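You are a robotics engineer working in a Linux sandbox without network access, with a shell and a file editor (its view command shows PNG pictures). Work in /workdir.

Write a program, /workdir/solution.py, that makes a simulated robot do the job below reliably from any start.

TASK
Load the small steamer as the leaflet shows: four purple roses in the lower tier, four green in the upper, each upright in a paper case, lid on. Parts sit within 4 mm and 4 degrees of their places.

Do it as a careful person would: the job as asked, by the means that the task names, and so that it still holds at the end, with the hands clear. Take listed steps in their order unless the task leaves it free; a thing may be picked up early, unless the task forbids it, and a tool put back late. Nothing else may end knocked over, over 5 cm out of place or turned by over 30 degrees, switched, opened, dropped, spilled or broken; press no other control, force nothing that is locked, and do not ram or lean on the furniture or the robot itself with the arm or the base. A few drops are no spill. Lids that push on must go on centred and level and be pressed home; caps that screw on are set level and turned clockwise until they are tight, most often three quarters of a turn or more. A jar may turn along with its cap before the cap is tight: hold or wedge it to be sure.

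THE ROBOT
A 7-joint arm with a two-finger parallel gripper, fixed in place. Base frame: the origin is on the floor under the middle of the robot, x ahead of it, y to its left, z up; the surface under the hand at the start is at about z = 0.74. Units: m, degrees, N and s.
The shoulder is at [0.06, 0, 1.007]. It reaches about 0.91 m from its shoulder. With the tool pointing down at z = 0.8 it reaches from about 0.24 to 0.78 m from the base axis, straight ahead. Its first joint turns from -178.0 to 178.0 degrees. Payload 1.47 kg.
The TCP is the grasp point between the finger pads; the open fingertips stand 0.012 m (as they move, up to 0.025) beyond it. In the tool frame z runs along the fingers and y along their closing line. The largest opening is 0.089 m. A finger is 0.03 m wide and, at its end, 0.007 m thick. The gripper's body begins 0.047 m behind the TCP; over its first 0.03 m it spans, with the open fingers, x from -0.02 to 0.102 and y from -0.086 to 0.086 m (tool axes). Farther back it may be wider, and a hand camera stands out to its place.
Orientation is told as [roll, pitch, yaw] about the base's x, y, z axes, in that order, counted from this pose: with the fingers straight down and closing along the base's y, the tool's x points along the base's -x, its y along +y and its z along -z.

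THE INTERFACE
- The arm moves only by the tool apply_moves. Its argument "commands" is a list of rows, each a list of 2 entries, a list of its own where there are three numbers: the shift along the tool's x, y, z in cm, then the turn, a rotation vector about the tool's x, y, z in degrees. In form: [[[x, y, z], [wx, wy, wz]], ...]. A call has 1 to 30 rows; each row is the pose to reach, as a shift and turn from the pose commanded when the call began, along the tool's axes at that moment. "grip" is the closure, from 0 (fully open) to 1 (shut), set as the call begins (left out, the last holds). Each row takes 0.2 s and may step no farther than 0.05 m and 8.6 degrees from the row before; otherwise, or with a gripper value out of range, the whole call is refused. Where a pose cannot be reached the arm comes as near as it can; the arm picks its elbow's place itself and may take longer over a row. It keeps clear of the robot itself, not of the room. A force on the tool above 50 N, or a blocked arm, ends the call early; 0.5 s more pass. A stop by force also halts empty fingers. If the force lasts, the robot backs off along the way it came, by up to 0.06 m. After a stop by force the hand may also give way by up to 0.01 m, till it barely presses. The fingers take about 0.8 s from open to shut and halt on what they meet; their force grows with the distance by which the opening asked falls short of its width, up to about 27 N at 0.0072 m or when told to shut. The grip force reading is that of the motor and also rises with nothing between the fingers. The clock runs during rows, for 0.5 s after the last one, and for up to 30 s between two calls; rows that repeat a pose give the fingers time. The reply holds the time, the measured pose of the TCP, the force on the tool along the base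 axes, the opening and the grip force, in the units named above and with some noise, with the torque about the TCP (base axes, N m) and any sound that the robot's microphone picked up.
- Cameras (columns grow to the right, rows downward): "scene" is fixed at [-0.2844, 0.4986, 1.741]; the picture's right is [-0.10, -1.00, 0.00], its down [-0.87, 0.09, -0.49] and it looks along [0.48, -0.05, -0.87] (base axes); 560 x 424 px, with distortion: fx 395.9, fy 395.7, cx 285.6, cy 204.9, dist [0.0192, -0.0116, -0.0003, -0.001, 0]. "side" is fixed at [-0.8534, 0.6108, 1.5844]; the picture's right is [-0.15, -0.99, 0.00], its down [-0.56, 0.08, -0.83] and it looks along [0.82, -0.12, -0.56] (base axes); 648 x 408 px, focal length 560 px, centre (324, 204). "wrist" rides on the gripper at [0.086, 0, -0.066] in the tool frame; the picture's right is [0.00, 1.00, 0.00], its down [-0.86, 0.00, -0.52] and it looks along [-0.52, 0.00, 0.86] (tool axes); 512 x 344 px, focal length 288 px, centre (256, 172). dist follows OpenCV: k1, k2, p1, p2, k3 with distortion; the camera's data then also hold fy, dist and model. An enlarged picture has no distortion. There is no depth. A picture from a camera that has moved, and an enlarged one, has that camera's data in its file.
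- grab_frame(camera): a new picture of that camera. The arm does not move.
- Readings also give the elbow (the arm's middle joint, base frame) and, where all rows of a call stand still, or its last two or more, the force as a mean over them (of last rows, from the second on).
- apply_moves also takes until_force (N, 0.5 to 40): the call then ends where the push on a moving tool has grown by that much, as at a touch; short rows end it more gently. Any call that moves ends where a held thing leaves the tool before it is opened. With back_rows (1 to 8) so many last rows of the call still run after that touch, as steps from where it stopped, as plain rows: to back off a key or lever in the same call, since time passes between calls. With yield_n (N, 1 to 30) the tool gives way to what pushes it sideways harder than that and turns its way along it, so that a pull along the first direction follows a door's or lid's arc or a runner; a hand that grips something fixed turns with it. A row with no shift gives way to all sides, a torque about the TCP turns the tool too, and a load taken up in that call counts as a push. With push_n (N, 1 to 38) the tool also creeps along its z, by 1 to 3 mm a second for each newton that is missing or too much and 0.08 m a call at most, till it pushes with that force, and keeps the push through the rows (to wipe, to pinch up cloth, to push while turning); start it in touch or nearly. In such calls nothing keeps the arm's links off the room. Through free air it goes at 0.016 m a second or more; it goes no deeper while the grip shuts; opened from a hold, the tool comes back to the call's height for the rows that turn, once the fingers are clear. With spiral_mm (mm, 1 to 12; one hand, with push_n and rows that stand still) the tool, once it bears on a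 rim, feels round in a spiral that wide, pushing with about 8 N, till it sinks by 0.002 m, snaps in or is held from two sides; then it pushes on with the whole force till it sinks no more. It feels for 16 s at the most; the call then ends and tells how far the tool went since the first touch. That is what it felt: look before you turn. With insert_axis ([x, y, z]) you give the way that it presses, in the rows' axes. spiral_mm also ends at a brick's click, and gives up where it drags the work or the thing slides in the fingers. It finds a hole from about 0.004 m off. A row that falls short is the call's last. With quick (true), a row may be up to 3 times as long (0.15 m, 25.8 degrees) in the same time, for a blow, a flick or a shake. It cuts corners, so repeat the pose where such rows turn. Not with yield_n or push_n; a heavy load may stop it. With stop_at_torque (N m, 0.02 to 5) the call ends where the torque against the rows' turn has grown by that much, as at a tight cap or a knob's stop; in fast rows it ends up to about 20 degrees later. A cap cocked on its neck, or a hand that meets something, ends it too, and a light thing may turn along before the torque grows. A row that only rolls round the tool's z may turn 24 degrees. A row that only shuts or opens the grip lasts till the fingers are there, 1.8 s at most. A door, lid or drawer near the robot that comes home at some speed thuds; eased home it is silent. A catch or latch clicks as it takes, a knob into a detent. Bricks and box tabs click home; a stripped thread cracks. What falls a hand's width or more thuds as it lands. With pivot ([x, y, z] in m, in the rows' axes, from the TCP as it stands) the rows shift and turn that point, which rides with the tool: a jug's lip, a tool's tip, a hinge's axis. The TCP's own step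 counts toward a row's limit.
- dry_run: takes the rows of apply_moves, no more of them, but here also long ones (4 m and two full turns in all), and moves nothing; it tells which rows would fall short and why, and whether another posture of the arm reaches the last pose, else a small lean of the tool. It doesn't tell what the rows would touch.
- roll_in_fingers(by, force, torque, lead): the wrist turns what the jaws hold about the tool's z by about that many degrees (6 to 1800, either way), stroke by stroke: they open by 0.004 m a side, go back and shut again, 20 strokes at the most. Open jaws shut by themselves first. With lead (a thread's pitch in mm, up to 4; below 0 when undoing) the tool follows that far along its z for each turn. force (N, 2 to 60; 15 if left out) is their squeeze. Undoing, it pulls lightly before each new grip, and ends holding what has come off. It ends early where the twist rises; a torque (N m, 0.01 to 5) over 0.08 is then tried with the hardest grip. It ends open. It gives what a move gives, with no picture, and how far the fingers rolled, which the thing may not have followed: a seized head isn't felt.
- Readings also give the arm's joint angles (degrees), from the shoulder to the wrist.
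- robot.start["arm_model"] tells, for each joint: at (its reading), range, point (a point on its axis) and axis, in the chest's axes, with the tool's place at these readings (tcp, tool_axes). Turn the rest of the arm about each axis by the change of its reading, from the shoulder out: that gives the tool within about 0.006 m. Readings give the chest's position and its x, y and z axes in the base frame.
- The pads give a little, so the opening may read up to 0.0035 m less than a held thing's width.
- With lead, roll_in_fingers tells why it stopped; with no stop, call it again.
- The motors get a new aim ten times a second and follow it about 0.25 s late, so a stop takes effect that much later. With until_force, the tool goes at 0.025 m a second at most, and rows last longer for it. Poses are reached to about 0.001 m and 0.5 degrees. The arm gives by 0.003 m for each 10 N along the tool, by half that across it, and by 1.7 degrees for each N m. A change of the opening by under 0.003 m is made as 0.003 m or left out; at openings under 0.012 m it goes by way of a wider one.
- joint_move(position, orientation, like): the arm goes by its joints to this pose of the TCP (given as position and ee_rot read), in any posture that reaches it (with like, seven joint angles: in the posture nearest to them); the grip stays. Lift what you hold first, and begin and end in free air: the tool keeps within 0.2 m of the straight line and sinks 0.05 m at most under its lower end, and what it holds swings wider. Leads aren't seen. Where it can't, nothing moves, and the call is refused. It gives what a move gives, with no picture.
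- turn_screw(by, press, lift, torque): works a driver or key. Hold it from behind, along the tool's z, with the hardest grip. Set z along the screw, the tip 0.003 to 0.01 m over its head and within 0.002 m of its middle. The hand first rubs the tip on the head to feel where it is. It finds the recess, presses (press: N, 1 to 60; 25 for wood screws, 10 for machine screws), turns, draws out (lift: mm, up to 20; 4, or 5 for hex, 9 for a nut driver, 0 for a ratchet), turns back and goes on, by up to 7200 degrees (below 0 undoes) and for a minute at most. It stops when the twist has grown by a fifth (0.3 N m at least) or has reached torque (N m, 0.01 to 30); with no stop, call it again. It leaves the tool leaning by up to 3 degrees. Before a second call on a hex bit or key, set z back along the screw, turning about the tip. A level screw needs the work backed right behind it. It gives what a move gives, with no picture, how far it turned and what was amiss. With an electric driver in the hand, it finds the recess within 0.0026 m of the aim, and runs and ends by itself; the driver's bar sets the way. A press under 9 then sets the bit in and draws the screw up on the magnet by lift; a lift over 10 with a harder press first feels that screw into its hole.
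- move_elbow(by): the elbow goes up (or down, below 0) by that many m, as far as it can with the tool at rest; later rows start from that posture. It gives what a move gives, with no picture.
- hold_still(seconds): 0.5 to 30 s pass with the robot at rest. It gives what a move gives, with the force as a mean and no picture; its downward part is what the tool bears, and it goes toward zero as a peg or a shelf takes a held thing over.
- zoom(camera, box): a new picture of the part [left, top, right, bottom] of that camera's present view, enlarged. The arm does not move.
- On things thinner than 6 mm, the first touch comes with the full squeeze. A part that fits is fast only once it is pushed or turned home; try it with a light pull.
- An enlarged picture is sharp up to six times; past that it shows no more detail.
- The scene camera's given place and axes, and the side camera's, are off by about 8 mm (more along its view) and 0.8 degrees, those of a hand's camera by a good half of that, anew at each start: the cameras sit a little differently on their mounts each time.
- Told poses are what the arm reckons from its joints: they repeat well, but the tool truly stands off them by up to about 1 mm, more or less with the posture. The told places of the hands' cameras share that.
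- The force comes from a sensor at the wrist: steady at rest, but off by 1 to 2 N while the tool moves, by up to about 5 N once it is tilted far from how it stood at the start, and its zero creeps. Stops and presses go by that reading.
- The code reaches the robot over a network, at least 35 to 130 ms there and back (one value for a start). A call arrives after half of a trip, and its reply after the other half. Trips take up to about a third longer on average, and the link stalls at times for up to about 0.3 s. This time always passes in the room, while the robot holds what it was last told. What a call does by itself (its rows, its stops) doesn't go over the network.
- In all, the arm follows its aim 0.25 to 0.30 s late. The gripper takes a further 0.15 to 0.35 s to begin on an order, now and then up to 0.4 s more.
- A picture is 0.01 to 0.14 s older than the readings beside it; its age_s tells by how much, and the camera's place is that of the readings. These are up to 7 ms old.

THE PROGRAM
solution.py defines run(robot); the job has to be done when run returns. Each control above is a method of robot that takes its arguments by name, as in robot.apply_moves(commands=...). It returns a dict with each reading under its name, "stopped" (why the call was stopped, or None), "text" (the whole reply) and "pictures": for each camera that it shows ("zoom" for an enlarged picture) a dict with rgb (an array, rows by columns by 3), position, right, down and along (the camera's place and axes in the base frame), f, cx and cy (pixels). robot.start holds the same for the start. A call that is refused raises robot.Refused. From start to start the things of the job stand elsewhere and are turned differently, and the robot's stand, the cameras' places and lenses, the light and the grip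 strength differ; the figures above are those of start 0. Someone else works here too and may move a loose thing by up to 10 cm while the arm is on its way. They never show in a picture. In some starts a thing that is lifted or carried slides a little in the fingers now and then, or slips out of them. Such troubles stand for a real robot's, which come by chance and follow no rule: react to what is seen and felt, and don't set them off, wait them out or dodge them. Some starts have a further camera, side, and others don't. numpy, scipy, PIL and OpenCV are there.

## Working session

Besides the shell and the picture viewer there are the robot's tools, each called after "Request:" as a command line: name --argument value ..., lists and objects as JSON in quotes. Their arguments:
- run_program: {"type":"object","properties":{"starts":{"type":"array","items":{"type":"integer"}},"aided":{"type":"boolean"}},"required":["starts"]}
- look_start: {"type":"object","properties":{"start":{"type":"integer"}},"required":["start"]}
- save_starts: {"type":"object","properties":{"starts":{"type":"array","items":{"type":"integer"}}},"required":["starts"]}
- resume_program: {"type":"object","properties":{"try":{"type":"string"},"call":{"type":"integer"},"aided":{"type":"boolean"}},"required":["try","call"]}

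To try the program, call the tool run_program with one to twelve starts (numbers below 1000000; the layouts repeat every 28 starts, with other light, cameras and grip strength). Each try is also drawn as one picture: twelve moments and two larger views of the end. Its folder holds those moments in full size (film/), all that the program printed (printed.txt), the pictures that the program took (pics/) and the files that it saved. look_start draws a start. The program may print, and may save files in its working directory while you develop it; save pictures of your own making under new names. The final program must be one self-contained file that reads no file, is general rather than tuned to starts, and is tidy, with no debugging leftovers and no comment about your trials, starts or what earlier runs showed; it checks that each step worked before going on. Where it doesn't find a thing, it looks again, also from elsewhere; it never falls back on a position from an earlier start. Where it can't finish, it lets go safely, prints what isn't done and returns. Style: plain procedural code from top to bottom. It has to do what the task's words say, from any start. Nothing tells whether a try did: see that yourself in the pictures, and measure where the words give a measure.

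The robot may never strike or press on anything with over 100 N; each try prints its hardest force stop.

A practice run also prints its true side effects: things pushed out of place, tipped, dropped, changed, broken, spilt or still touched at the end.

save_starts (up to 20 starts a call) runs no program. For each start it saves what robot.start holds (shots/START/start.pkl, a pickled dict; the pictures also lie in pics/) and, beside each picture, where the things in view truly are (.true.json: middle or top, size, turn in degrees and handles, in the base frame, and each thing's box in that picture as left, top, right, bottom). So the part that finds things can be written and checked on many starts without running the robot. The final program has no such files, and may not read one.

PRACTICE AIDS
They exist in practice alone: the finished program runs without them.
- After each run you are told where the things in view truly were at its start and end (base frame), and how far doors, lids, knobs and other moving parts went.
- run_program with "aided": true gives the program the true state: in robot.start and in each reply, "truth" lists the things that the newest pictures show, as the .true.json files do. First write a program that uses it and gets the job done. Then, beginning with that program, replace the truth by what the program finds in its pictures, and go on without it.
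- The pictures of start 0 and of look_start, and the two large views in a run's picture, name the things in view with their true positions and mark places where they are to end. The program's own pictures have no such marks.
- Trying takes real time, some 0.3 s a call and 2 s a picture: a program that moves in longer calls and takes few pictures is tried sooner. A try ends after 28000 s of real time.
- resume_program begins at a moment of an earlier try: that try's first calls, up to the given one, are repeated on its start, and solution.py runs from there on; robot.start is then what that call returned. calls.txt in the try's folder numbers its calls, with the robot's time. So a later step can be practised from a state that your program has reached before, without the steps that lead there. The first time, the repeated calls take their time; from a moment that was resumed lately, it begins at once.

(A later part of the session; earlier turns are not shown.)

Request:
run_program --starts '[1,2,4,5,6,7,9,10]' --aided true

```text
start 1: the program ran to its end; ended at 556 s after 294 calls; force stops 0; side effects: none; picture: runs/029_start1/film.png
truly, at the start (base frame, m): small steamer pan middle [0.671, -0.03, 0.77], turned -84.0 degrees; small steamer tier middle [0.661, 0.239, 0.776], turned -89.0 degrees; paper case middle [0.5, 0.118, 0.748], turned -88.0 degrees; purple dough rose middle [0.603, -0.207, 0.758], turned 121.0 degrees; paper case middle [0.513, 0.2, 0.748], turned -79.0 degrees; purple dough rose middle [0.714, -0.202, 0.758], turned 116.0 degrees; paper case middle [0.487, 0.295, 0.748], turned -79.0 degrees; purple dough rose middle [0.552, -0.397, 0.758], turned -66.0 degrees; paper case middle [0.496, 0.526, 0.748],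 turned -140.0 degrees; purple dough rose middle [0.491, -0.186, 0.758], turned -10.0 degrees; small steamer tier middle [0.737, -0.447, 0.776], turned 85.0 degrees; paper case middle [0.39, 0.147, 0.748], turned -102.0 degrees; green dough rose middle [0.453, -0.275, 0.758], turned -142.0 degrees; paper case middle [0.683, 0.416, 0.748], turned -46.0 degrees; green dough rose middle [0.368, -0.224, 0.758], turned -134.0 degrees; paper case middle [0.398, 0.24, 0.748], turned -66.0 degrees
truly, at the end (base frame, m): small steamer pan middle [0.672, -0.029, 0.77], turned -85.0 degrees; small steamer tier middle [0.673, -0.03, 0.825], turned 96.0 degrees; paper case middle [0.5, 0.118, 0.748], turned -88.0 degrees; purple dough rose middle [0.637, -0.073, 0.825], turned 110.0 degrees; paper case middle [0.513, 0.2, 0.748], turned -79.0 degrees; purple dough rose middle [0.708, 0.016, 0.825], turned -113.0 degrees; paper case middle [0.636, -0.073, 0.812], turned 58.0 degrees; purple dough rose middle [0.715, -0.065, 0.825], turned -46.0 degrees; paper case middle [0.708, 0.014, 0.812], turned -139.0 degrees; purple dough rose middle [0.629, 0.004, 0.825], turned -26.0 degrees; small steamer tier middle [0.737, -0.447, 0.776], turned 85.0 degrees; paper case middle [0.39, 0.147, 0.748], turned -102.0 degrees; green dough rose middle [0.453, -0.275, 0.758], turned -142.0 degrees; paper case middle [0.714, -0.065, 0.812], turned -121.0 degrees; green dough rose middle [0.368, -0.224, 0.758], turned -134.0 degrees; paper case middle [0.398, 0.24, 0.748], turned -66.0 degrees
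[147] MODE A
[206] MISCHIEF drop case [  6.5 -18.1   0. ]
[217] Setback: the paper case is not in the hand
[304] MISCHIEF drop case [-4.7 17.8  0. ]
[318] Setback: the paper case is not in the hand
[508] Setback: the purple rose is not in the hand
[551] RESULT True

start 2: the program ran to its end; ended at 581 s after 285 calls; force stops 0; side effects: none; picture: runs/029_start2/film.png
truly, at the start (base frame, m): small steamer pan middle [0.595, 0.458, 0.77], turned -45.0 degrees; small steamer tier middle [0.392, 0.614, 0.776], turned -43.0 degrees; paper case middle [0.332, 0.437, 0.748], turned -41.0 degrees; purple dough rose middle [0.677, 0.028, 0.758], turned 148.0 degrees; paper case middle [0.292, 0.512, 0.748], turned -37.0 degrees; purple dough rose middle [0.634, 0.184, 0.758], turned -53.0 degrees; paper case middle [0.219, 0.585, 0.748], turned -11.0 degrees; purple dough rose middle [0.872, 0.121, 0.758], turned 55.0 degrees; paper case middle [0.031, 0.66, 0.748], turned 21.0 degrees; purple dough rose middle [0.837, 0.055, 0.758], turned 44.0 degrees; small steamer tier middle [0.752, 0.25, 0.776], turned -45.0 degrees; paper case middle [0.248, 0.414, 0.748], turned -144.0 degrees; green dough rose middle [0.565, 0.224, 0.758], turned -80.0 degrees; paper case middle [0.242, 0.742, 0.748], turned 130.0 degrees; green dough rose middle [0.501, 0.132, 0.758], turned 127.0 degrees; paper case middle [0.146, 0.495, 0.748], turned -7.0 degrees
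truly, at the end (base frame, m): small steamer pan middle [0.595, 0.458, 0.77], turned -45.0 degrees; small steamer tier middle [0.595, 0.459, 0.825], turned -45.0 degrees; paper case middle [0.332, 0.437, 0.748], turned -41.0 degrees; purple dough rose middle [0.677, 0.028, 0.758], turned 148.0 degrees; paper case middle [0.292, 0.512, 0.748], turned -37.0 degrees; purple dough rose middle [0.634, 0.184, 0.758], turned -53.0 degrees; paper case middle [0.623, 0.509, 0.823], turned 70.0 degrees; purple dough rose middle [0.872, 0.121, 0.758], turned 55.0 degrees; paper case middle [0.092, 0.6, 0.748], turned -14.0 degrees; purple dough rose middle [0.837, 0.055, 0.758], turned 44.0 degrees; small steamer tier middle [0.752, 0.25, 0.776], turned -45.0 degrees; paper case middle [0.248, 0.414, 0.748], turned -144.0 degrees; green dough rose middle [0.565, 0.224, 0.758], turned -80.0 degrees; paper case middle [0.652, 0.458, 0.812], turned 55.0 degrees; green dough rose middle [0.501, 0.132, 0.758], turned 127.0 degrees; paper case middle [0.146, 0.495, 0.748], turned -7.0 degrees
[104] MODE A
[164] MISCHIEF drop case [11.3 28.6  0. ]
[175] Setback: the paper case is not in the hand
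[212] Setback: something is in the way in the tier
[245] Setback: the paper case has moved
[271] MISCHIEF drop case [29.5 -5.6  0. ]
[282] Setback: the paper case is not in the hand
[317] Setback: something is in the way in the tier
[324] Setback: the paper case is not in the hand
[364] Setback: something is in the way in the tier
[374] Setback: the paper case is not in the hand
[416] Setback: something is in the way in the tier
[458] Setback: the paper case is not in the hand
[499] Setback: something is in the way in the tier
[554] Setback: something is in the way in the tier
[554] RESULT False

start 4: the program ran to its end; ended at 232 s after 130 calls; force stops 0; side effects: none; picture: runs/029_start4/film.png
truly, at the start (base frame, m): small steamer pan middle [0.525, 0.513, 0.77], turned -44.0 degrees; small steamer tier middle [0.327, 0.674, 0.776], turned -45.0 degrees; paper case middle [0.461, 0.182, 0.748], turned -156.0 degrees; purple dough rose middle [0.605, 0.264, 0.758], turned 19.0 degrees; paper case middle [0.021, 0.697, 0.748], turned -52.0 degrees; purple dough rose middle [0.638, 0.082, 0.758], turned -124.0 degrees; paper case middle [0.13, 0.745, 0.748], turned 77.0 degrees; purple dough rose middle [0.664, 0.156, 0.758], turned -150.0 degrees; paper case middle [0.155, 0.592, 0.748], turned 40.0 degrees; purple dough rose middle [0.741, 0.119, 0.758], turned -80.0 degrees; small steamer tier middle [0.864, 0.249, 0.776], turned 138.0 degrees; paper case middle [0.26, 0.415, 0.748], turned -87.0 degrees; green dough rose middle [0.721, 0.401, 0.758], turned -162.0 degrees; paper case middle [0.322, 0.489, 0.748], turned -41.0 degrees; green dough rose middle [0.524, 0.123, 0.758], turned 91.0 degrees; paper case middle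 [-0.032, 0.626, 0.748], turned -47.0 degrees
truly, at the end (base frame, m): small steamer pan middle [0.525, 0.513, 0.77], turned -44.0 degrees; small steamer tier middle [0.524, 0.514, 0.825], turned -44.0 degrees; paper case middle [0.461, 0.182, 0.748], turned -156.0 degrees; purple dough rose middle [0.605, 0.264, 0.758], turned 19.0 degrees; paper case middle [0.567, 0.538, 0.812], turned -150.0 degrees; purple dough rose middle [0.638, 0.082, 0.758], turned -124.0 degrees; paper case middle [0.523, 0.571, 0.812], turned 82.0 degrees; purple dough rose middle [0.664, 0.156, 0.758], turned -150.0 degrees; paper case middle [0.155, 0.592, 0.748], turned 40.0 degrees; purple dough rose middle [0.741, 0.119, 0.758], turned -80.0 degrees; small steamer tier middle [0.864, 0.249, 0.776], turned 138.0 degrees; paper case middle [0.26, 0.415, 0.748], turned -87.0 degrees; green dough rose middle [0.721, 0.401, 0.758], turned -162.0 degrees; paper case middle [0.322, 0.489, 0.748], turned -41.0 degrees; green dough rose middle [0.524, 0.123, 0.758], turned 91.0 degrees; paper case middle [-0.032, 0.626, 0.748], turned -47.0 degrees
[128] MODE A
[190] MISCHIEF drop case [-14.9  27.    0. ]
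[202] Setback: the paper case is not in the hand
[207] Setback: there is no way to take the paper case
[209] Setback: there is no way to take the paper case
[211] Setback: there is no way to take the paper case
[213] Setback: there is no way to take the paper case
[215] Setback: there is no way to take the paper case
[216] Setback: there is no way to take the paper case
[218] Setback: there is no way to take the paper case
[220] Setback: there is no way to take the paper case
[222] Setback: there is no way to take the paper case
[224] Setback: there is no way to take the paper case
[226] Setback: there is no way to take the paper case
[226] RESULT False

start 5: the program ran to its end; ended at 2062 s after 1047 calls; force stops 0; side effects: none; picture: runs/029_start5/film.png
truly, at the start (base frame, m): small steamer pan middle [0.551, 0.385, 0.77], turned -46.0 degrees; small steamer tier middle [0.353, 0.563, 0.776], turned -41.0 degrees; paper case middle [0.323, 0.322, 0.748], turned 52.0 degrees; purple dough rose middle [0.63, 0.131, 0.758], turned -38.0 degrees; paper case middle [0.267, 0.439, 0.748], turned 6.0 degrees; purple dough rose middle [0.658, -0.016, 0.758], turned -36.0 degrees; paper case middle [0.047, 0.463, 0.748], turned -131.0 degrees; purple dough rose middle [0.751, -0.181, 0.758], turned -80.0 degrees; paper case middle [0.168, 0.481, 0.748], turned -33.0 degrees; purple dough rose middle [0.531, 0.154, 0.758], turned 72.0 degrees; small steamer tier middle [0.81, 0.109, 0.776], turned -129.0 degrees; paper case middle [0.235, 0.266, 0.748], turned 35.0 degrees; green dough rose middle [0.343, 0.092, 0.758], turned -47.0 degrees; paper case middle [0.168, 0.321, 0.748], turned -30.0 degrees; green dough rose middle [0.495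, 0.086, 0.758], turned 158.0 degrees; paper case middle [0.115, 0.406, 0.748], turned -19.0 degrees
truly, at the end (base frame, m): small steamer pan middle [0.557, 0.392, 0.77], turned -47.0 degrees; small steamer tier middle [0.558, 0.392, 0.825], turned -47.0 degrees; paper case middle [0.323, 0.322, 0.748], turned 52.0 degrees; purple dough rose middle [0.559, 0.449, 0.825], turned 43.0 degrees; paper case middle [0.555, 0.337, 0.812], turned -82.0 degrees; purple dough rose middle [0.614, 0.39, 0.825], turned -24.0 degrees; paper case middle [0.502, 0.395, 0.812], turned 138.0 degrees; purple dough rose middle [0.036, 0.542, 0.76], turned 94.0 degrees; paper case middle [0.559, 0.449, 0.812], turned -98.0 degrees; purple dough rose middle [-0.008, 0.531, 0.758], turned 173.0 degrees; small steamer tier middle [0.81, 0.109, 0.776], turned -129.0 degrees; paper case middle [0.235, 0.266, 0.748], turned 35.0 degrees; green dough rose middle [0.343, 0.092, 0.758], turned -47.0 degrees; paper case middle [0.168, 0.321, 0.748], turned -30.0 degrees; green dough rose middle [0.495, 0.086, 0.758], turned 158.0 degrees; paper case middle [0.115, 0.406, 0.748], turned -19.0 degrees
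[170] MODE B
[200] Setback: the paper case is not in the hand
[354] Setback: the paper case is not in the hand
[426] MISCHIEF drop rose [-16.8  27.4   0. ]
[437] Setback: the purple rose is not in the hand
[543] Setback: the paper case does not fit between the fingers
[877] Setback: the purple rose is not in the hand
[1115] MISCHIEF drop rose [ 8.8 11.4  0. ]
[1124] Setback: the purple rose is not in the hand
[1985] Setback: the purple rose lies where the hand has no room
[1998] Setback: the purple rose lies where the hand has no room
[2011] Setback: the purple rose lies where the hand has no room
[2024] Setback: the purple rose lies where the hand has no room
[2037] Setback: the purple rose lies where the hand has no room
[2050] Setback: the purple rose lies where the hand has no room
[2050] RESULT False

start 6: the program ran to its end; ended at 737 s after 354 calls; force stops 0; side effects: none; picture: runs/029_start6/film.png
truly, at the start (base frame, m): small steamer pan middle [0.552, 0.384, 0.77], turned -47.0 degrees; small steamer tier middle [0.339, 0.55, 0.776], turned -57.0 degrees; paper case middle [0.28, 0.277, 0.748], turned -30.0 degrees; purple dough rose middle [0.506, 0.079, 0.758], turned -36.0 degrees; paper case middle [0.277, 0.384, 0.748], turned -42.0 degrees; purple dough rose middle [0.576, 0.135, 0.758], turned -59.0 degrees; paper case middle [0.148, 0.496, 0.748], turned -9.0 degrees; purple dough rose middle [0.659, -0.087, 0.758], turned 150.0 degrees; paper case middle [0.204, 0.677, 0.748], turned -132.0 degrees; purple dough rose middle [0.84, -0.096, 0.758], turned -11.0 degrees; small steamer tier middle [0.769, 0.087, 0.776], turned 139.0 degrees; paper case middle [0.119, 0.4, 0.748], turned 53.0 degrees; green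 dough rose middle [0.483, -0.005, 0.758], turned 64.0 degrees; paper case middle [0.169, 0.331, 0.748], turned -24.0 degrees; green dough rose middle [0.557, 0.033, 0.758], turned -127.0 degrees; paper case middle [0.045, 0.545, 0.748], turned 155.0 degrees
truly, at the end (base frame, m): small steamer pan middle [0.552, 0.384, 0.77], turned -47.0 degrees; small steamer tier middle [0.552, 0.386, 0.825], turned 134.0 degrees; paper case middle [0.28, 0.277, 0.748], turned -30.0 degrees; purple dough rose middle [0.552, 0.33, 0.825], turned -167.0 degrees; paper case middle [0.277, 0.384, 0.748], turned -42.0 degrees; purple dough rose middle [0.555, 0.44, 0.825], turned 28.0 degrees; paper case middle [0.551, 0.329, 0.812], turned 120.0 degrees; purple dough rose middle [0.496, 0.387, 0.825], turned -4.0 degrees; paper case middle [0.608, 0.384, 0.812], turned 149.0 degrees; purple dough rose middle [0.609, 0.384, 0.825], turned 2.0 degrees; small steamer tier middle [0.769, 0.087, 0.776], turned 139.0 degrees; paper case middle [0.119, 0.4, 0.748], turned 53.0 degrees; green dough rose middle [0.483, -0.005, 0.758], turned 64.0 degrees; paper case middle [0.496, 0.385, 0.812], turned 168.0 degrees; green dough rose middle [0.557, 0.033, 0.758], turned -127.0 degrees; paper case middle [0.554, 0.44, 0.812], turned -169.0 degrees
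[120] MODE D
[168] mischief failed the purple rose does not fit between the fingers
[599] Setback: the purple rose stands in a paper case
[732] RESULT True

start 7: the program ran to its end; ended at 843 s after 422 calls; force stops 0; side effects: none; picture: runs/029_start7/film.png
truly, at the start (base frame, m): small steamer pan middle [0.595, 0.437, 0.77], turned -42.0 degrees; small steamer tier middle [0.381, 0.619, 0.776], turned -47.0 degrees; paper case middle [0.341, 0.432, 0.748], turned -177.0 degrees; purple dough rose middle [0.61, 0.212, 0.758], turned 23.0 degrees; paper case middle [0.249, 0.781, 0.748], turned -94.0 degrees; purple dough rose middle [0.71, 0.12, 0.758], turned 153.0 degrees; paper case middle [0.253, 0.531, 0.748], turned -127.0 degrees; purple dough rose middle [0.716, -0.117, 0.758], turned 110.0 degrees; paper case middle [0.208, 0.69, 0.748], turned 167.0 degrees; purple dough rose middle [0.86, 0.02, 0.758], turned 142.0 degrees; small steamer tier middle [0.797, 0.256, 0.776], turned -51.0 degrees; paper case middle [0.301, 0.329, 0.748], turned -48.0 degrees; green dough rose middle [0.527, 0.174, 0.758], turned -126.0 degrees; paper case middle [0.225, 0.386, 0.748], turned 33.0 degrees; green dough rose middle [0.608, 0.054, 0.758], turned 37.0 degrees; paper case middle [0.166, 0.488, 0.748], turned -29.0 degrees
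truly, at the end (base frame, m): small steamer pan middle [0.595, 0.437, 0.77], turned -42.0 degrees; small steamer tier middle [0.594, 0.437, 0.825], turned -43.0 degrees; paper case middle [0.341, 0.432, 0.748], turned -177.0 degrees; purple dough rose middle [0.539, 0.434, 0.825], turned 166.0 degrees; paper case middle [0.651, 0.437, 0.812], turned -145.0 degrees; purple dough rose middle [0.591, 0.492, 0.825], turned -161.0 degrees; paper case middle [0.537, 0.434, 0.812], turned 6.0 degrees; purple dough rose middle [0.595, 0.381, 0.825], turned 122.0 degrees; paper case middle [0.592, 0.492, 0.812], turned -161.0 degrees; purple dough rose middle [0.65, 0.438, 0.825], turned 133.0 degrees; small steamer tier middle [0.797, 0.256, 0.776], turned -51.0 degrees; paper case middle [0.597, 0.379, 0.812], turned -109.0 degrees; green dough rose middle [0.527, 0.174, 0.758], turned -126.0 degrees; paper case middle [0.225, 0.386, 0.748], turned 33.0 degrees; green dough rose middle [0.608, 0.054, 0.758], turned 37.0 degrees; paper case middle [0.166, 0.488, 0.748], turned -29.0 degrees
[140] MODE D
[606] Setback: the purple rose stands in a paper case
[838] RESULT True

start 9: the program ran to its end; ended at 736 s after 370 calls; force stops 0; side effects: none; picture: runs/029_start9/film.png
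truly, at the start (base frame, m): small steamer pan middle [0.525, 0.417, 0.77], turned -43.0 degrees; small steamer tier middle [0.303, 0.758, 0.776], turned -146.0 degrees; paper case middle [0.14, 0.443, 0.748], turned -156.0 degrees; purple dough rose middle [0.582, 0.157, 0.758], turned -146.0 degrees; paper case middle [0.169, 0.539, 0.748], turned 102.0 degrees; purple dough rose middle [0.616, -0.013, 0.758], turned 142.0 degrees; paper case middle [-0.08, 0.637, 0.748], turned -143.0 degrees; purple dough rose middle [0.798, -0.08, 0.758], turned 150.0 degrees; paper case middle [0.092, 0.601, 0.748], turned -7.0 degrees; purple dough rose middle [0.715, 0.066, 0.758], turned -146.0 degrees; small steamer tier middle [0.783, 0.233, 0.776], turned -42.0 degrees; paper case middle [0.204, 0.366, 0.748], turned -33.0 degrees; green dough rose middle [0.519, 0.207, 0.758], turned 23.0 degrees; paper case middle [0.342, 0.516, 0.748], turned -71.0 degrees; green dough rose middle [0.422, 0.156, 0.758], turned 29.0 degrees; paper case middle [0.012, 0.554, 0.748], turned 27.0 degrees
truly, at the end (base frame, m): small steamer pan middle [0.525, 0.417, 0.77], turned -43.0 degrees; small steamer tier middle [0.303, 0.758, 0.776], turned -146.0 degrees; paper case middle [0.14, 0.443, 0.748], turned -156.0 degrees; purple dough rose middle [0.468, 0.415, 0.825], turned 73.0 degrees; paper case middle [0.169, 0.539, 0.748], turned 102.0 degrees; purple dough rose middle [0.527, 0.361, 0.825], turned 165.0 degrees; paper case middle [0.522, 0.474, 0.812], turned -114.0 degrees; purple dough rose middle [0.582, 0.419, 0.825], turned 161.0 degrees; paper case middle [0.526, 0.36, 0.812], turned -146.0 degrees; purple dough rose middle [0.523, 0.474, 0.825], turned -59.0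 degrees; small steamer tier middle [0.524, 0.418, 0.825], turned -43.0 degrees; paper case middle [0.204, 0.366, 0.748], turned -33.0 degrees; green dough rose middle [0.519, 0.207, 0.758], turned 23.0 degrees; paper case middle [0.468, 0.415, 0.812], turned 68.0 degrees; green dough rose middle [0.422, 0.156, 0.758], turned 29.0 degrees; paper case middle [0.01, 0.555, 0.748], turned -27.0 degrees
[140] MODE A
[207] MISCHIEF drop case [9.9 5.9 0. ]
[219] Setback: the paper case is not in the hand
[310] MISCHIEF drop case [-23.8 -14.6   0. ]
[324] Setback: the paper case is not in the hand
[370] Setback: something is in the way in the tier
[673] Setback: the purple rose has slid in the fingers
[730] RESULT True

start 10: the program ran to its end; ended at 652 s after 367 calls; force stops 0; side effects: none; picture: runs/029_start10/film.png
truly, at the start (base frame, m): small steamer pan middle [0.615, 0.021, 0.77], turned -87.0 degrees; small steamer tier middle [0.667, 0.389, 0.776], turned -98.0 degrees; paper case middle [0.315, 0.28, 0.748], turned -88.0 degrees; purple dough rose middle [0.378, -0.29, 0.758], turned -162.0 degrees; paper case middle [0.41, 0.186, 0.748], turned 99.0 degrees; purple dough rose middle [0.604, -0.487, 0.758], turned 167.0 degrees; paper case middle [0.5, 0.344, 0.748], turned 66.0 degrees; purple dough rose middle [0.332, -0.412, 0.758], turned 52.0 degrees; paper case middle [0.5, 0.588, 0.748], turned -54.0 degrees; purple dough rose middle [0.515, -0.39, 0.758], turned -24.0 degrees; small steamer tier middle [0.66, -0.245, 0.776], turned -90.0 degrees; paper case middle [0.628, 0.202, 0.748], turned -107.0 degrees; green dough rose middle [0.509, -0.476, 0.758], turned 79.0 degrees; paper case middle [0.509, 0.426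, 0.748], turned 5.0 degrees; green dough rose middle [0.479, -0.199, 0.758], turned -127.0 degrees; paper case middle [0.402, 0.357, 0.748], turned 108.0 degrees
truly, at the end (base frame, m): small steamer pan middle [0.615, 0.021, 0.77], turned -87.0 degrees; small steamer tier middle [0.667, 0.389, 0.776], turned -98.0 degrees; paper case middle [0.315, 0.28, 0.748], turned -88.0 degrees; purple dough rose middle [0.624, 0.021, 0.824], turned -122.0 degrees; paper case middle [0.41, 0.186, 0.748], turned 99.0 degrees; purple dough rose middle [0.665, -0.024, 0.827], turned -134.0 degrees; paper case middle [0.574, 0.057, 0.812], turned -147.0 degrees; purple dough rose middle [0.579, -0.022, 0.825], turned 159.0 degrees; paper case middle [0.661, -0.02, 0.812], turned -149.0 degrees; purple dough rose middle [0.651, 0.063, 0.825], turned 62.0 degrees; small steamer tier middle [0.615, 0.02, 0.825], turned -86.0 degrees; paper case middle [0.628, 0.202, 0.748], turned -107.0 degrees; green dough rose middle [0.509, -0.476, 0.758], turned 79.0 degrees; paper case middle [0.652, 0.063, 0.812], turned 10.0 degrees; green dough rose middle [0.479, -0.199, 0.758], turned -127.0 degrees; paper case middle [0.402, 0.357, 0.748], turned 108.0 degrees
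[186] MODE B
[386] MISCHIEF drop rose [-15.2  12.    0. ]
[398] Setback: the purple rose is not in the hand
[579] MISCHIEF drop rose [ 22.3 -15.5   0. ]
[590] Setback: the purple rose is not in the hand
[596] Setback: the purple rose lies where the hand has no room
[601] Setback: the purple rose lies where the hand has no room
[606] Setback: the purple rose lies where the hand has no room
[612] Setback: the purple rose lies where the hand has no room
[617] Setback: the purple rose lies where the hand has no room
[622] Setback: the purple rose lies where the hand has no room
[628] Setback: the purple rose lies where the hand has no room
[633] Setback: the purple rose lies where the hand has no room
[638] Setback: the purple rose lies where the hand has no room
[644] Setback: the purple rose lies where the hand has no room
[644] RESULT False
```

```bash
cd /workdir && ls && wc -l src/*.py && cat build.sh && cat src/a_head.py src/b_see.py
```

```text
__pycache__
acc.py
build.sh
crops.py
dev.py
ed.py
exp.py
geo.py
geo2.py
geo3.py
grips.py
hook.py
land.py
lay.py
leaf.py
lib0.py
m3.pk
mont.py
pics
runs
seat.py
short.py
shots
show.py
sm.py
solution.py
src
src_025
start0
t1.py
t2.py
t3.py
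t4.py
t5.py
t6.py
t7.py
t8.py
t9.py
tile.py
tri.py
v
x1.py
x2.py
x3.py
  142 src/a_head.py
  219 src/b_see.py
  161 src/c_sq.py
  108 src/d_plan.py
  234 src/e_move.py
  478 src/f_job.py
 1342 total
#!/bin/bash
cd /workdir; cat src/*.py > solution.py; [ "$1" = clean ] || cat hook.py >> solution.py; python -m py_compile solution.py; wc -l solution.py
"""Load the small steamer: tier, cases, purple roses, tier, cases, green roses, lid.

Everything is found with the wrist camera. Poses are 4 x 4 matrices in the base frame; the pose of a
thing has its origin under its middle and, for the steamer's parts, its x along the handles' line.
"""
from functools import lru_cache
from itertools import product
from types import SimpleNamespace

import cv2
import numpy as np
from scipy.ndimage import map_coordinates, maximum_filter
from scipy.optimize import least_squares
from scipy.spatial.transform import Rotation

TABLE = 0.74
SHOULDER = np.array([0.06, 0.0, 1.007])
UP = np.array([0.0, 0.0, 1.0])
CIRCLE = np.array([[np.cos(angle), np.sin(angle), 0] for angle in np.radians(np.arange(0, 360, 20))])
FLIP = np.diag([1.0, -1, -1, 1])
REACH = 0.640
CAMERA_PLACE, CAMERA_AXIS = np.array([0.086, 0, -0.066]), np.array([-0.516, 0, 0.857])

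# Sizes of the things, m.
HEIGHT = {"pan": 0.060, "tier": 0.072, "lid": 0.071, "case": 0.017, "purple": 0.036, "green": 0.036}
WIDTH = {"case": 0.054, "purple": 0.042, "green": 0.042}
WALL_IN, WALL_OUT = 0.0825, 0.0857
NESTING = 0.0105
FLOOR, HOLE_LEVEL, CASE_FLOOR = 0.015, 0.013, 0.003
HOLES = np.array([[0.024 * i, 0.024 * j, HOLE_LEVEL] for i, j in product(range(-3, 4), repeat=2)])
SLOT = 0.0398
RIM_RADIUS, RIM_HEIGHT = 0.0267, 0.0145
ROSE_MIDDLE, ROSE_EYE = 0.015, 0.0335
ROSE_PARTS = ((0.0175, 0.0, 0.019), (0.012, 0.019, 0.029), (0.007, 0.029, 0.034))  # radius, bottom, top
KNOB = 0.064

# The least score at which a case's rim or a rose's spiral counts as seen.
MATCH = 0.33

# Openings of the fingers, m: going round a thing, holding it, and letting it go.
OPEN, SNUG = 0.089, 0.062
WIDE = {"case": 0.068, "purple": 0.054, "green": 0.054}
CLOSED = {"case": 0.0495, "purple": 0.0375, "green": 0.0375, "tier": 0.0, "lid": 0.0}
LOOSE = {"case": 0.059, "purple": 0.048, "green": 0.048, "tier": 0.04, "lid": 0.05}

COLOURS = ("purple", "green")
NAMES = {"pan": "pan", "tier": "tier", "lid": "lid", "case": "paper case", "purple": "purple rose", "green": "green rose"}
ALL_THINGS = {"pan": 1, "tier": 2, "lid": 1, "case": 8, "purple": 4, "green": 4}

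state = SimpleNamespace()


class Trouble(Exception):
    """A step did not go as planned."""


# ---------------------------------------------------------------- geometry

def pose(position, yaw=0.0):
    matrix = np.eye(4)
    cos, sin = np.cos(np.radians(yaw)), np.sin(np.radians(yaw))
    matrix[:2, :2] = [[cos, -sin], [sin, cos]]
    matrix[:3, 3] = position
    return matrix


def turn(degrees):
    """The pose that turns by a rotation vector."""
    matrix = np.eye(4)
    matrix[:3, :3] = Rotation.from_rotvec(degrees, degrees=True).as_matrix()
    return matrix


def shifted(matrix, by):
    return pose(by) @ matrix


def between(first, second):
    """The second pose as seen from the first."""
    return np.linalg.inv(first) @ second


def carry_points(matrix, points):
    return np.asarray(points) @ matrix[:3, :3].T + matrix[:3, 3]


def yaw_of(matrix):
    return np.degrees(np.arctan2(matrix[1, 0] - matrix[0, 1], matrix[0, 0] + matrix[1, 1]))


def apart(first, second):
    """The level distance between two poses."""
    return np.linalg.norm(first[:2, 3] - second[:2, 3])


def deviation(first, second):
    """How far a corner of the steamer's parts moves, at the most, from one pose to the other."""
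    corners = outline_of("tier")
    return np.linalg.norm(carry_points(first, corners) - carry_points(second, corners), axis=1).max()


def wrap(angle, period=360):
    return (angle + period / 2) % period - period / 2


def bearing(point):
    return np.degrees(np.arctan2(point[1], point[0] - SHOULDER[0]))


def radius(point):
    return np.linalg.norm(point[:2] - SHOULDER[:2])


def polar(angle, distance, z):
    angle = np.radians(angle)
    return np.array([SHOULDER[0] + distance * np.cos(angle), distance * np.sin(angle), z])


def hand_pose(position, heading, tilt=0.0):
    """The camera's side of the hand points along heading, and the fingers lean that way by tilt."""
    return pose(position, heading) @ turn([0, -tilt, 0]) @ FLIP


def fingertip(gap):
    """How far the fingertips stand beyond the TCP."""
    return np.sqrt(0.055 ** 2 - (gap / 2 - 0.009) ** 2) - 0.030


def finger_boxes(gap):
    """The fingers as boxes (x, y and z ranges) in the tool frame."""
    tip = fingertip(gap)
    parts = [(0.015, 0.007, 0, 0.012), (0.015, 0.013, 0.012, 0.042),
             (0.016, 0.018, 0.042, 0.07), (0.007, 0.032, 0.054, 0.08)]
    return [((-half, half), (side * gap / 2, side * (gap / 2 + thick)), (tip - start, tip - end))
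            for half, thick, start, end in parts for side in (1, -1)]


def outline_of(kind):
    """The corners of a thing's foot, in its own frame."""
    half = WIDTH.get(kind, 0.174) / 2
    return np.array(list(product((half, -half), (half, -half), [0])))


# ---------------------------------------------------------------- pictures

def make_view(picture, tool, gap):
    camera = pose(picture["position"])
    camera[:3, :3] = np.transpose([picture["right"], picture["down"], picture["along"]])
    colour = np.log(np.asarray(picture["rgb"], np.float32) + 8)
    view = {"camera": camera, "f": picture["f"], "centre": np.array([picture["cx"], picture["cy"]]) - 0.5,
            "colour": colour, "grey": colour.mean(2), "tool": tool}
    free = np.ones(colour.shape[:2], np.uint8)
    for box in finger_boxes(gap):
        corners = project(view, carry_points(tool, list(product(*box))))
        cv2.fillConvexPoly(free, cv2.convexHull(corners.astype(np.int32)), 0)
    view["free"] = cv2.erode(free, np.ones((9, 9), np.uint8)).astype(np.float32)
    return view


def eye(view):
    return (view["camera"] @ state.mount)[:3, 3]


def project(view, points):
    local = carry_points(np.linalg.inv(view["camera"] @ state.mount), points)
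    return view["centre"] + view["f"] * local[..., :2] / np.maximum(local[..., 2:], 1e-3)


def aim_point(view, z):
    """Where the camera's axis meets the level z."""
    camera = view["camera"] @ state.mount
    return camera[:3, 3] + camera[:3, 2] * (z - camera[2, 3]) / camera[2, 2]


def sample(image, pixels):
    return map_coordinates(image, [pixels[..., 1], pixels[..., 0]], order=1)


def flatten(view, image, plane, half, step):
    """The image as it would look on the xy plane of a pose, with that pose's origin in the middle."""
    count = round(half / step)
    local = between(view["camera"] @ state.mount, plane @ pose([-count * step, -count * step, 0]))
    lens = np.array([[view["f"], 0, view["centre"][0]], [0, view["f"], view["centre"][1]], [0, 0, 1]])
    mapping = lens @ (local[:3, [0, 1, 3]] * [step, step, 1])
    border = cv2.BORDER_CONSTANT if image is view["free"] else cv2.BORDER_REPLICATE
    return cv2.warpPerspective(image, mapping, (2 * count + 1,) * 2,
                               flags=cv2.INTER_LINEAR | cv2.WARP_INVERSE_MAP, borderMode=border)


def peaks(score, step, spacing, least, most):
    """The best local maxima of a flattened score map, as (score, [x, y, 0]) about its middle."""
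    size = round(spacing / step) | 1
    rows, columns = np.nonzero((score >= cv2.dilate(score, np.ones((size, size), np.uint8))) & (score > least))
    middle = len(score) // 2
    return [(score[rows[k], columns[k]], np.array([columns[k] - middle, rows[k] - middle, 0]) * step)
            for k in np.argsort(-score[rows, columns])[:most]]


def summit(score):
    """The place (column, row) of a map's highest inner point, to a fraction of a pixel, about its middle."""
    row, column = np.array(np.unravel_index(score[1:-1, 1:-1].argmax(), np.array(score.shape) - 2)) + 1
    place = []
    for index, (before, at, after) in ((column, score[row, column - 1:column + 2]),
                                       (row, score[row - 1:row + 2, column])):
        bend = max(2 * at - before - after, 1e-9)
        place.append(index + np.clip((after - before) / 2 / bend, -1, 1) - len(score) // 2)
    return np.array(place), score[row, column]


def strongest(found, spacing):
    """Of detections that lie closer together than spacing, keep the best."""
    kept = []
    for thing in sorted(found, key=lambda thing: -thing["score"]):
        if all(apart(thing["pose"], other["pose"]) > spacing for other in kept):
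            kept.append(thing)
    return kept


# ---------------------------------------------------------------- cases and roses

def offsets(half, step):
    """The points of a square patch about its middle, as complex numbers."""
    grid = np.arange(-round(half / step), round(half / step) + 1) * step
    return grid + 1j * grid[:, None]


def correlate(image, kernel):
    parts = (np.real, np.imag) if np.iscomplexobj(kernel) else (np.real,)
    return sum(cv2.matchTemplate(np.float32(part(image)), np.float32(part(kernel)), cv2.TM_CCORR) for part in parts)


def slope_of(grey):
    """The brightness gradient, as complex numbers."""
    return (cv2.Sobel(grey, -1, 1, 0) + 1j * cv2.Sobel(grey, -1, 0, 1)) / 8


def circle_map(view, plane, half, step, inner, outer):
    """How well the edges round each point of the plane run in circles, between two radii."""
    spot = offsets(outer, step)
    half += spot.real.max()
    slope = slope_of(cv2.GaussianBlur(flatten(view, view["grey"], plane, half, step), (0, 0), 0.8))
    doubled = slope ** 2 / (abs(slope) ** 2 + 0.02 ** 2) * flatten(view, view["free"], plane, half, step)
    ring = (abs(spot) > inner) & (abs(spot) < outer)
    return correlate(doubled, ring * np.exp(2j * np.angle(spot)) / ring.sum())


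def rim_map(view, plane, half, step):
    """How much of a thin, bright ring as large as a case's rim runs round each point of the plane."""
    spot = offsets(0.031, step)
    half += spot.real.max()
    pixel = max(0.00085, np.linalg.norm(eye(view) - plane[:3, 3]) / view["f"])
    grey = cv2.GaussianBlur(flatten(view, view["grey"], plane, half, step), (0, 0), 0.8)
    free = flatten(view, view["free"], plane, half, step)
    brush = cv2.getStructuringElement(cv2.MORPH_ELLIPSE, (round(4 * pixel / step) | 1,) * 2)
    lines = np.clip(cv2.morphologyEx(grey, cv2.MORPH_TOPHAT, brush) / 0.075, 0, 1) * free
    slope = slope_of(grey)
    slope *= free / np.hypot(abs(slope), 1.3e-5 / pixel)
    inner, ring, outer = (np.exp(-((abs(spot) - RIM_RADIUS - side * pixel) / 0.0008) ** 2) for side in (-1.3, 0, 1.3))
    score = correlate(lines, ring) + correlate(slope, (inner - outer) / 2 * np.exp(1j * np.angle(spot)))
    return score / 2 / np.maximum(correlate(free, ring), 0.6 * ring.sum())


def colour_map(view, kind, plane, half, step):
    """How much of a rose-sized patch round each point of the plane has the colour of that kind of rose."""
    if kind not in view:
        red, green, blue = np.moveaxis(cv2.GaussianBlur(view["colour"], (0, 0), 0.7) - state.white, 2, 0)
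        if kind == "purple":
            strength = np.minimum(blue - green - 0.15, 2 * (red - green)) / 0.2
        else:
            strength = np.minimum(green - blue - 0.35, 4 * (green - red)) / 0.4
        view[kind] = np.clip(strength, 0, 1) * view["free"]
    spot = offsets(0.024, step)
    half += spot.real.max()
    patch = np.maximum(0.024 ** 2 - abs(spot) ** 2, 0)
    image = flatten(view, view[kind], plane, half, step) * flatten(view, view["free"], plane, half, step)
    return correlate(image, patch / patch.sum())


def match_round(view, kind, guess, search):
    """The exact pose of an upright case (by its rim) or rose (by the eye of its spiral) near a guess."""
    step = 0.0005
    if kind == "case":
        scores = rim_map(view, guess @ pose(UP * RIM_HEIGHT), search, step)
    else:
        scores = circle_map(view, guess @ pose(UP * ROSE_EYE), search, step, 0.002, 0.009)
        scores *= colour_map(view, kind, guess @ pose(UP * ROSE_MIDDLE), search, step) > 0.5
    offset, score = summit(scores)
    return {"kind": kind, "pose": guess @ pose([*(offset * step), 0]), "score": score}


def match_rose(view, kind, guess):
    """A rose near a guessed pose. One that has fallen over has a slope, and its x toward the bud."""
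    upright = match_round(view, kind, guess, 0.008)
    if upright["score"] > MATCH:
        return upright
    step, plane, place = 0.001, guess @ pose(UP * 0.02), guess[:3, 3]
    patch = flatten(view, view[kind], plane, 0.04, step)
    fits = []
    for slope, yaw in [(180, bearing(place) + 180), *product((90, 112), range(0, 360, 10))]:
        lying = pose(place + UP * 0.019, yaw) @ turn([0, slope, 0]) @ pose(-UP * 0.018)
        drawing = np.zeros_like(view["free"])
        for size, *ends in ROSE_PARTS:
            corners = project(view, carry_points(lying, np.vstack([CIRCLE * size + UP * end for end in ends])))
            cv2.fillConvexPoly(drawing, cv2.convexHull(np.int32(corners * 16)), 1, shift=4)
        offset, score = summit(cv2.matchTemplate(patch, flatten(view, drawing, plane, 0.028, step), cv2.TM_CCOEFF_NORMED))
        fits.append({"kind": kind, "pose": pose(carry_points(guess, [*(offset * step), 0]), yaw), "score": score, "slope": slope})
    return max(fits, key=lambda fit: fit["score"])


def match_case(view, guess, search):
    """Match a drawing of an empty case, as the camera would see it, near a guessed pose."""
    plane = guess @ pose(UP * RIM_HEIGHT)
    x, y, height = between(plane, pose(eye(view)))[:3, 3]
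    step = max(0.0005, 0.7 * np.linalg.norm([x, y, height]) / view["f"])
    spot = offsets(0.04, step)
    scales = height / (height + np.linspace(0.0135, 0, 5))
    discs = [size * scale - abs(spot - (x + 1j * y) * (1 - scale))
             for scale, size in zip(scales, np.linspace(0.022, 0.026, 5))]
    outline = np.max(discs, 0)
    drawing = 1.2 * ((discs[0] > 0) & (discs[-1] > 0)) - (outline > 0)
    drawing[abs(discs[-1]) < 0.0008] = 0.6
    mask = (outline > -0.005) & (flatten(view, view["free"], plane, 0.04, step) > 0.99)
    if mask.sum() < 0.6 * (outline > -0.005).sum():
        return {"kind": "case", "pose": guess, "score": 0.0}
    scores = cv2.matchTemplate(flatten(view, view["grey"], plane, 0.04 + search, step),
                               cv2.GaussianBlur(drawing.astype(np.float32), (0, 0), 1.0),
                               cv2.TM_CCOEFF_NORMED, mask=mask.astype(np.float32))
    offset, score = summit(np.nan_to_num(scores, posinf=0, neginf=0))
    return {"kind": "case", "pose": guess @ pose([*(offset * step), 0]), "score": score}


def find_round(view, kind):
    """All cases, or roses of one colour, on the table."""
    step, half, guesses = 0.002, 0.4, []
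    level = RIM_HEIGHT if kind == "case" else ROSE_MIDDLE
    plane = pose(aim_point(view, TABLE + level))
    if kind == "case":
        for roundness, spot in peaks(circle_map(view, plane, half, step, 0.0195, 0.0285), step, 0.05, 0.3, 14):
            rough = match_case(view, match_case(view, plane @ pose(spot - UP * level), 0.015)["pose"], 0.005)
            if rough["score"] * roundness > 0.28:
                guesses.append(rough["pose"])
    else:
        for _, spot in peaks(colour_map(view, kind, plane, half, step), step, 0.05, 0.65, 14):
            guesses.append(plane @ pose(spot - UP * level))
    found = [match_rose(view, kind, guess) if kind in COLOURS and np.linalg.norm(eye(view) - guess[:3, 3]) < 0.45
             else match_round(view, kind, guess, 0.008) for guess in guesses]
    return strongest([thing for thing in found if thing["score"] > (0.85 if "slope" in thing else MATCH)], 0.03)


def find_inside(view, tier):
    """The cases and roses in a tier."""
    step, half, found = 0.0005, 0.064, []
    floor = tier @ pose(UP * FLOOR)
    for _, spot in peaks(rim_map(view, floor @ pose(UP * RIM_HEIGHT), half, step), step, 0.05, 0.35, 5):
        found.append(match_round(view, "case", floor @ pose(spot), 0.003))
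    floor = floor @ pose(UP * CASE_FLOOR)
    for kind in COLOURS:
        for _, spot in peaks(colour_map(view, kind, floor @ pose(UP * ROSE_MIDDLE), half, step), step, 0.05, 0.6, 5):
            found.append(match_rose(view, kind, floor @ pose(spot)))
    return found
```

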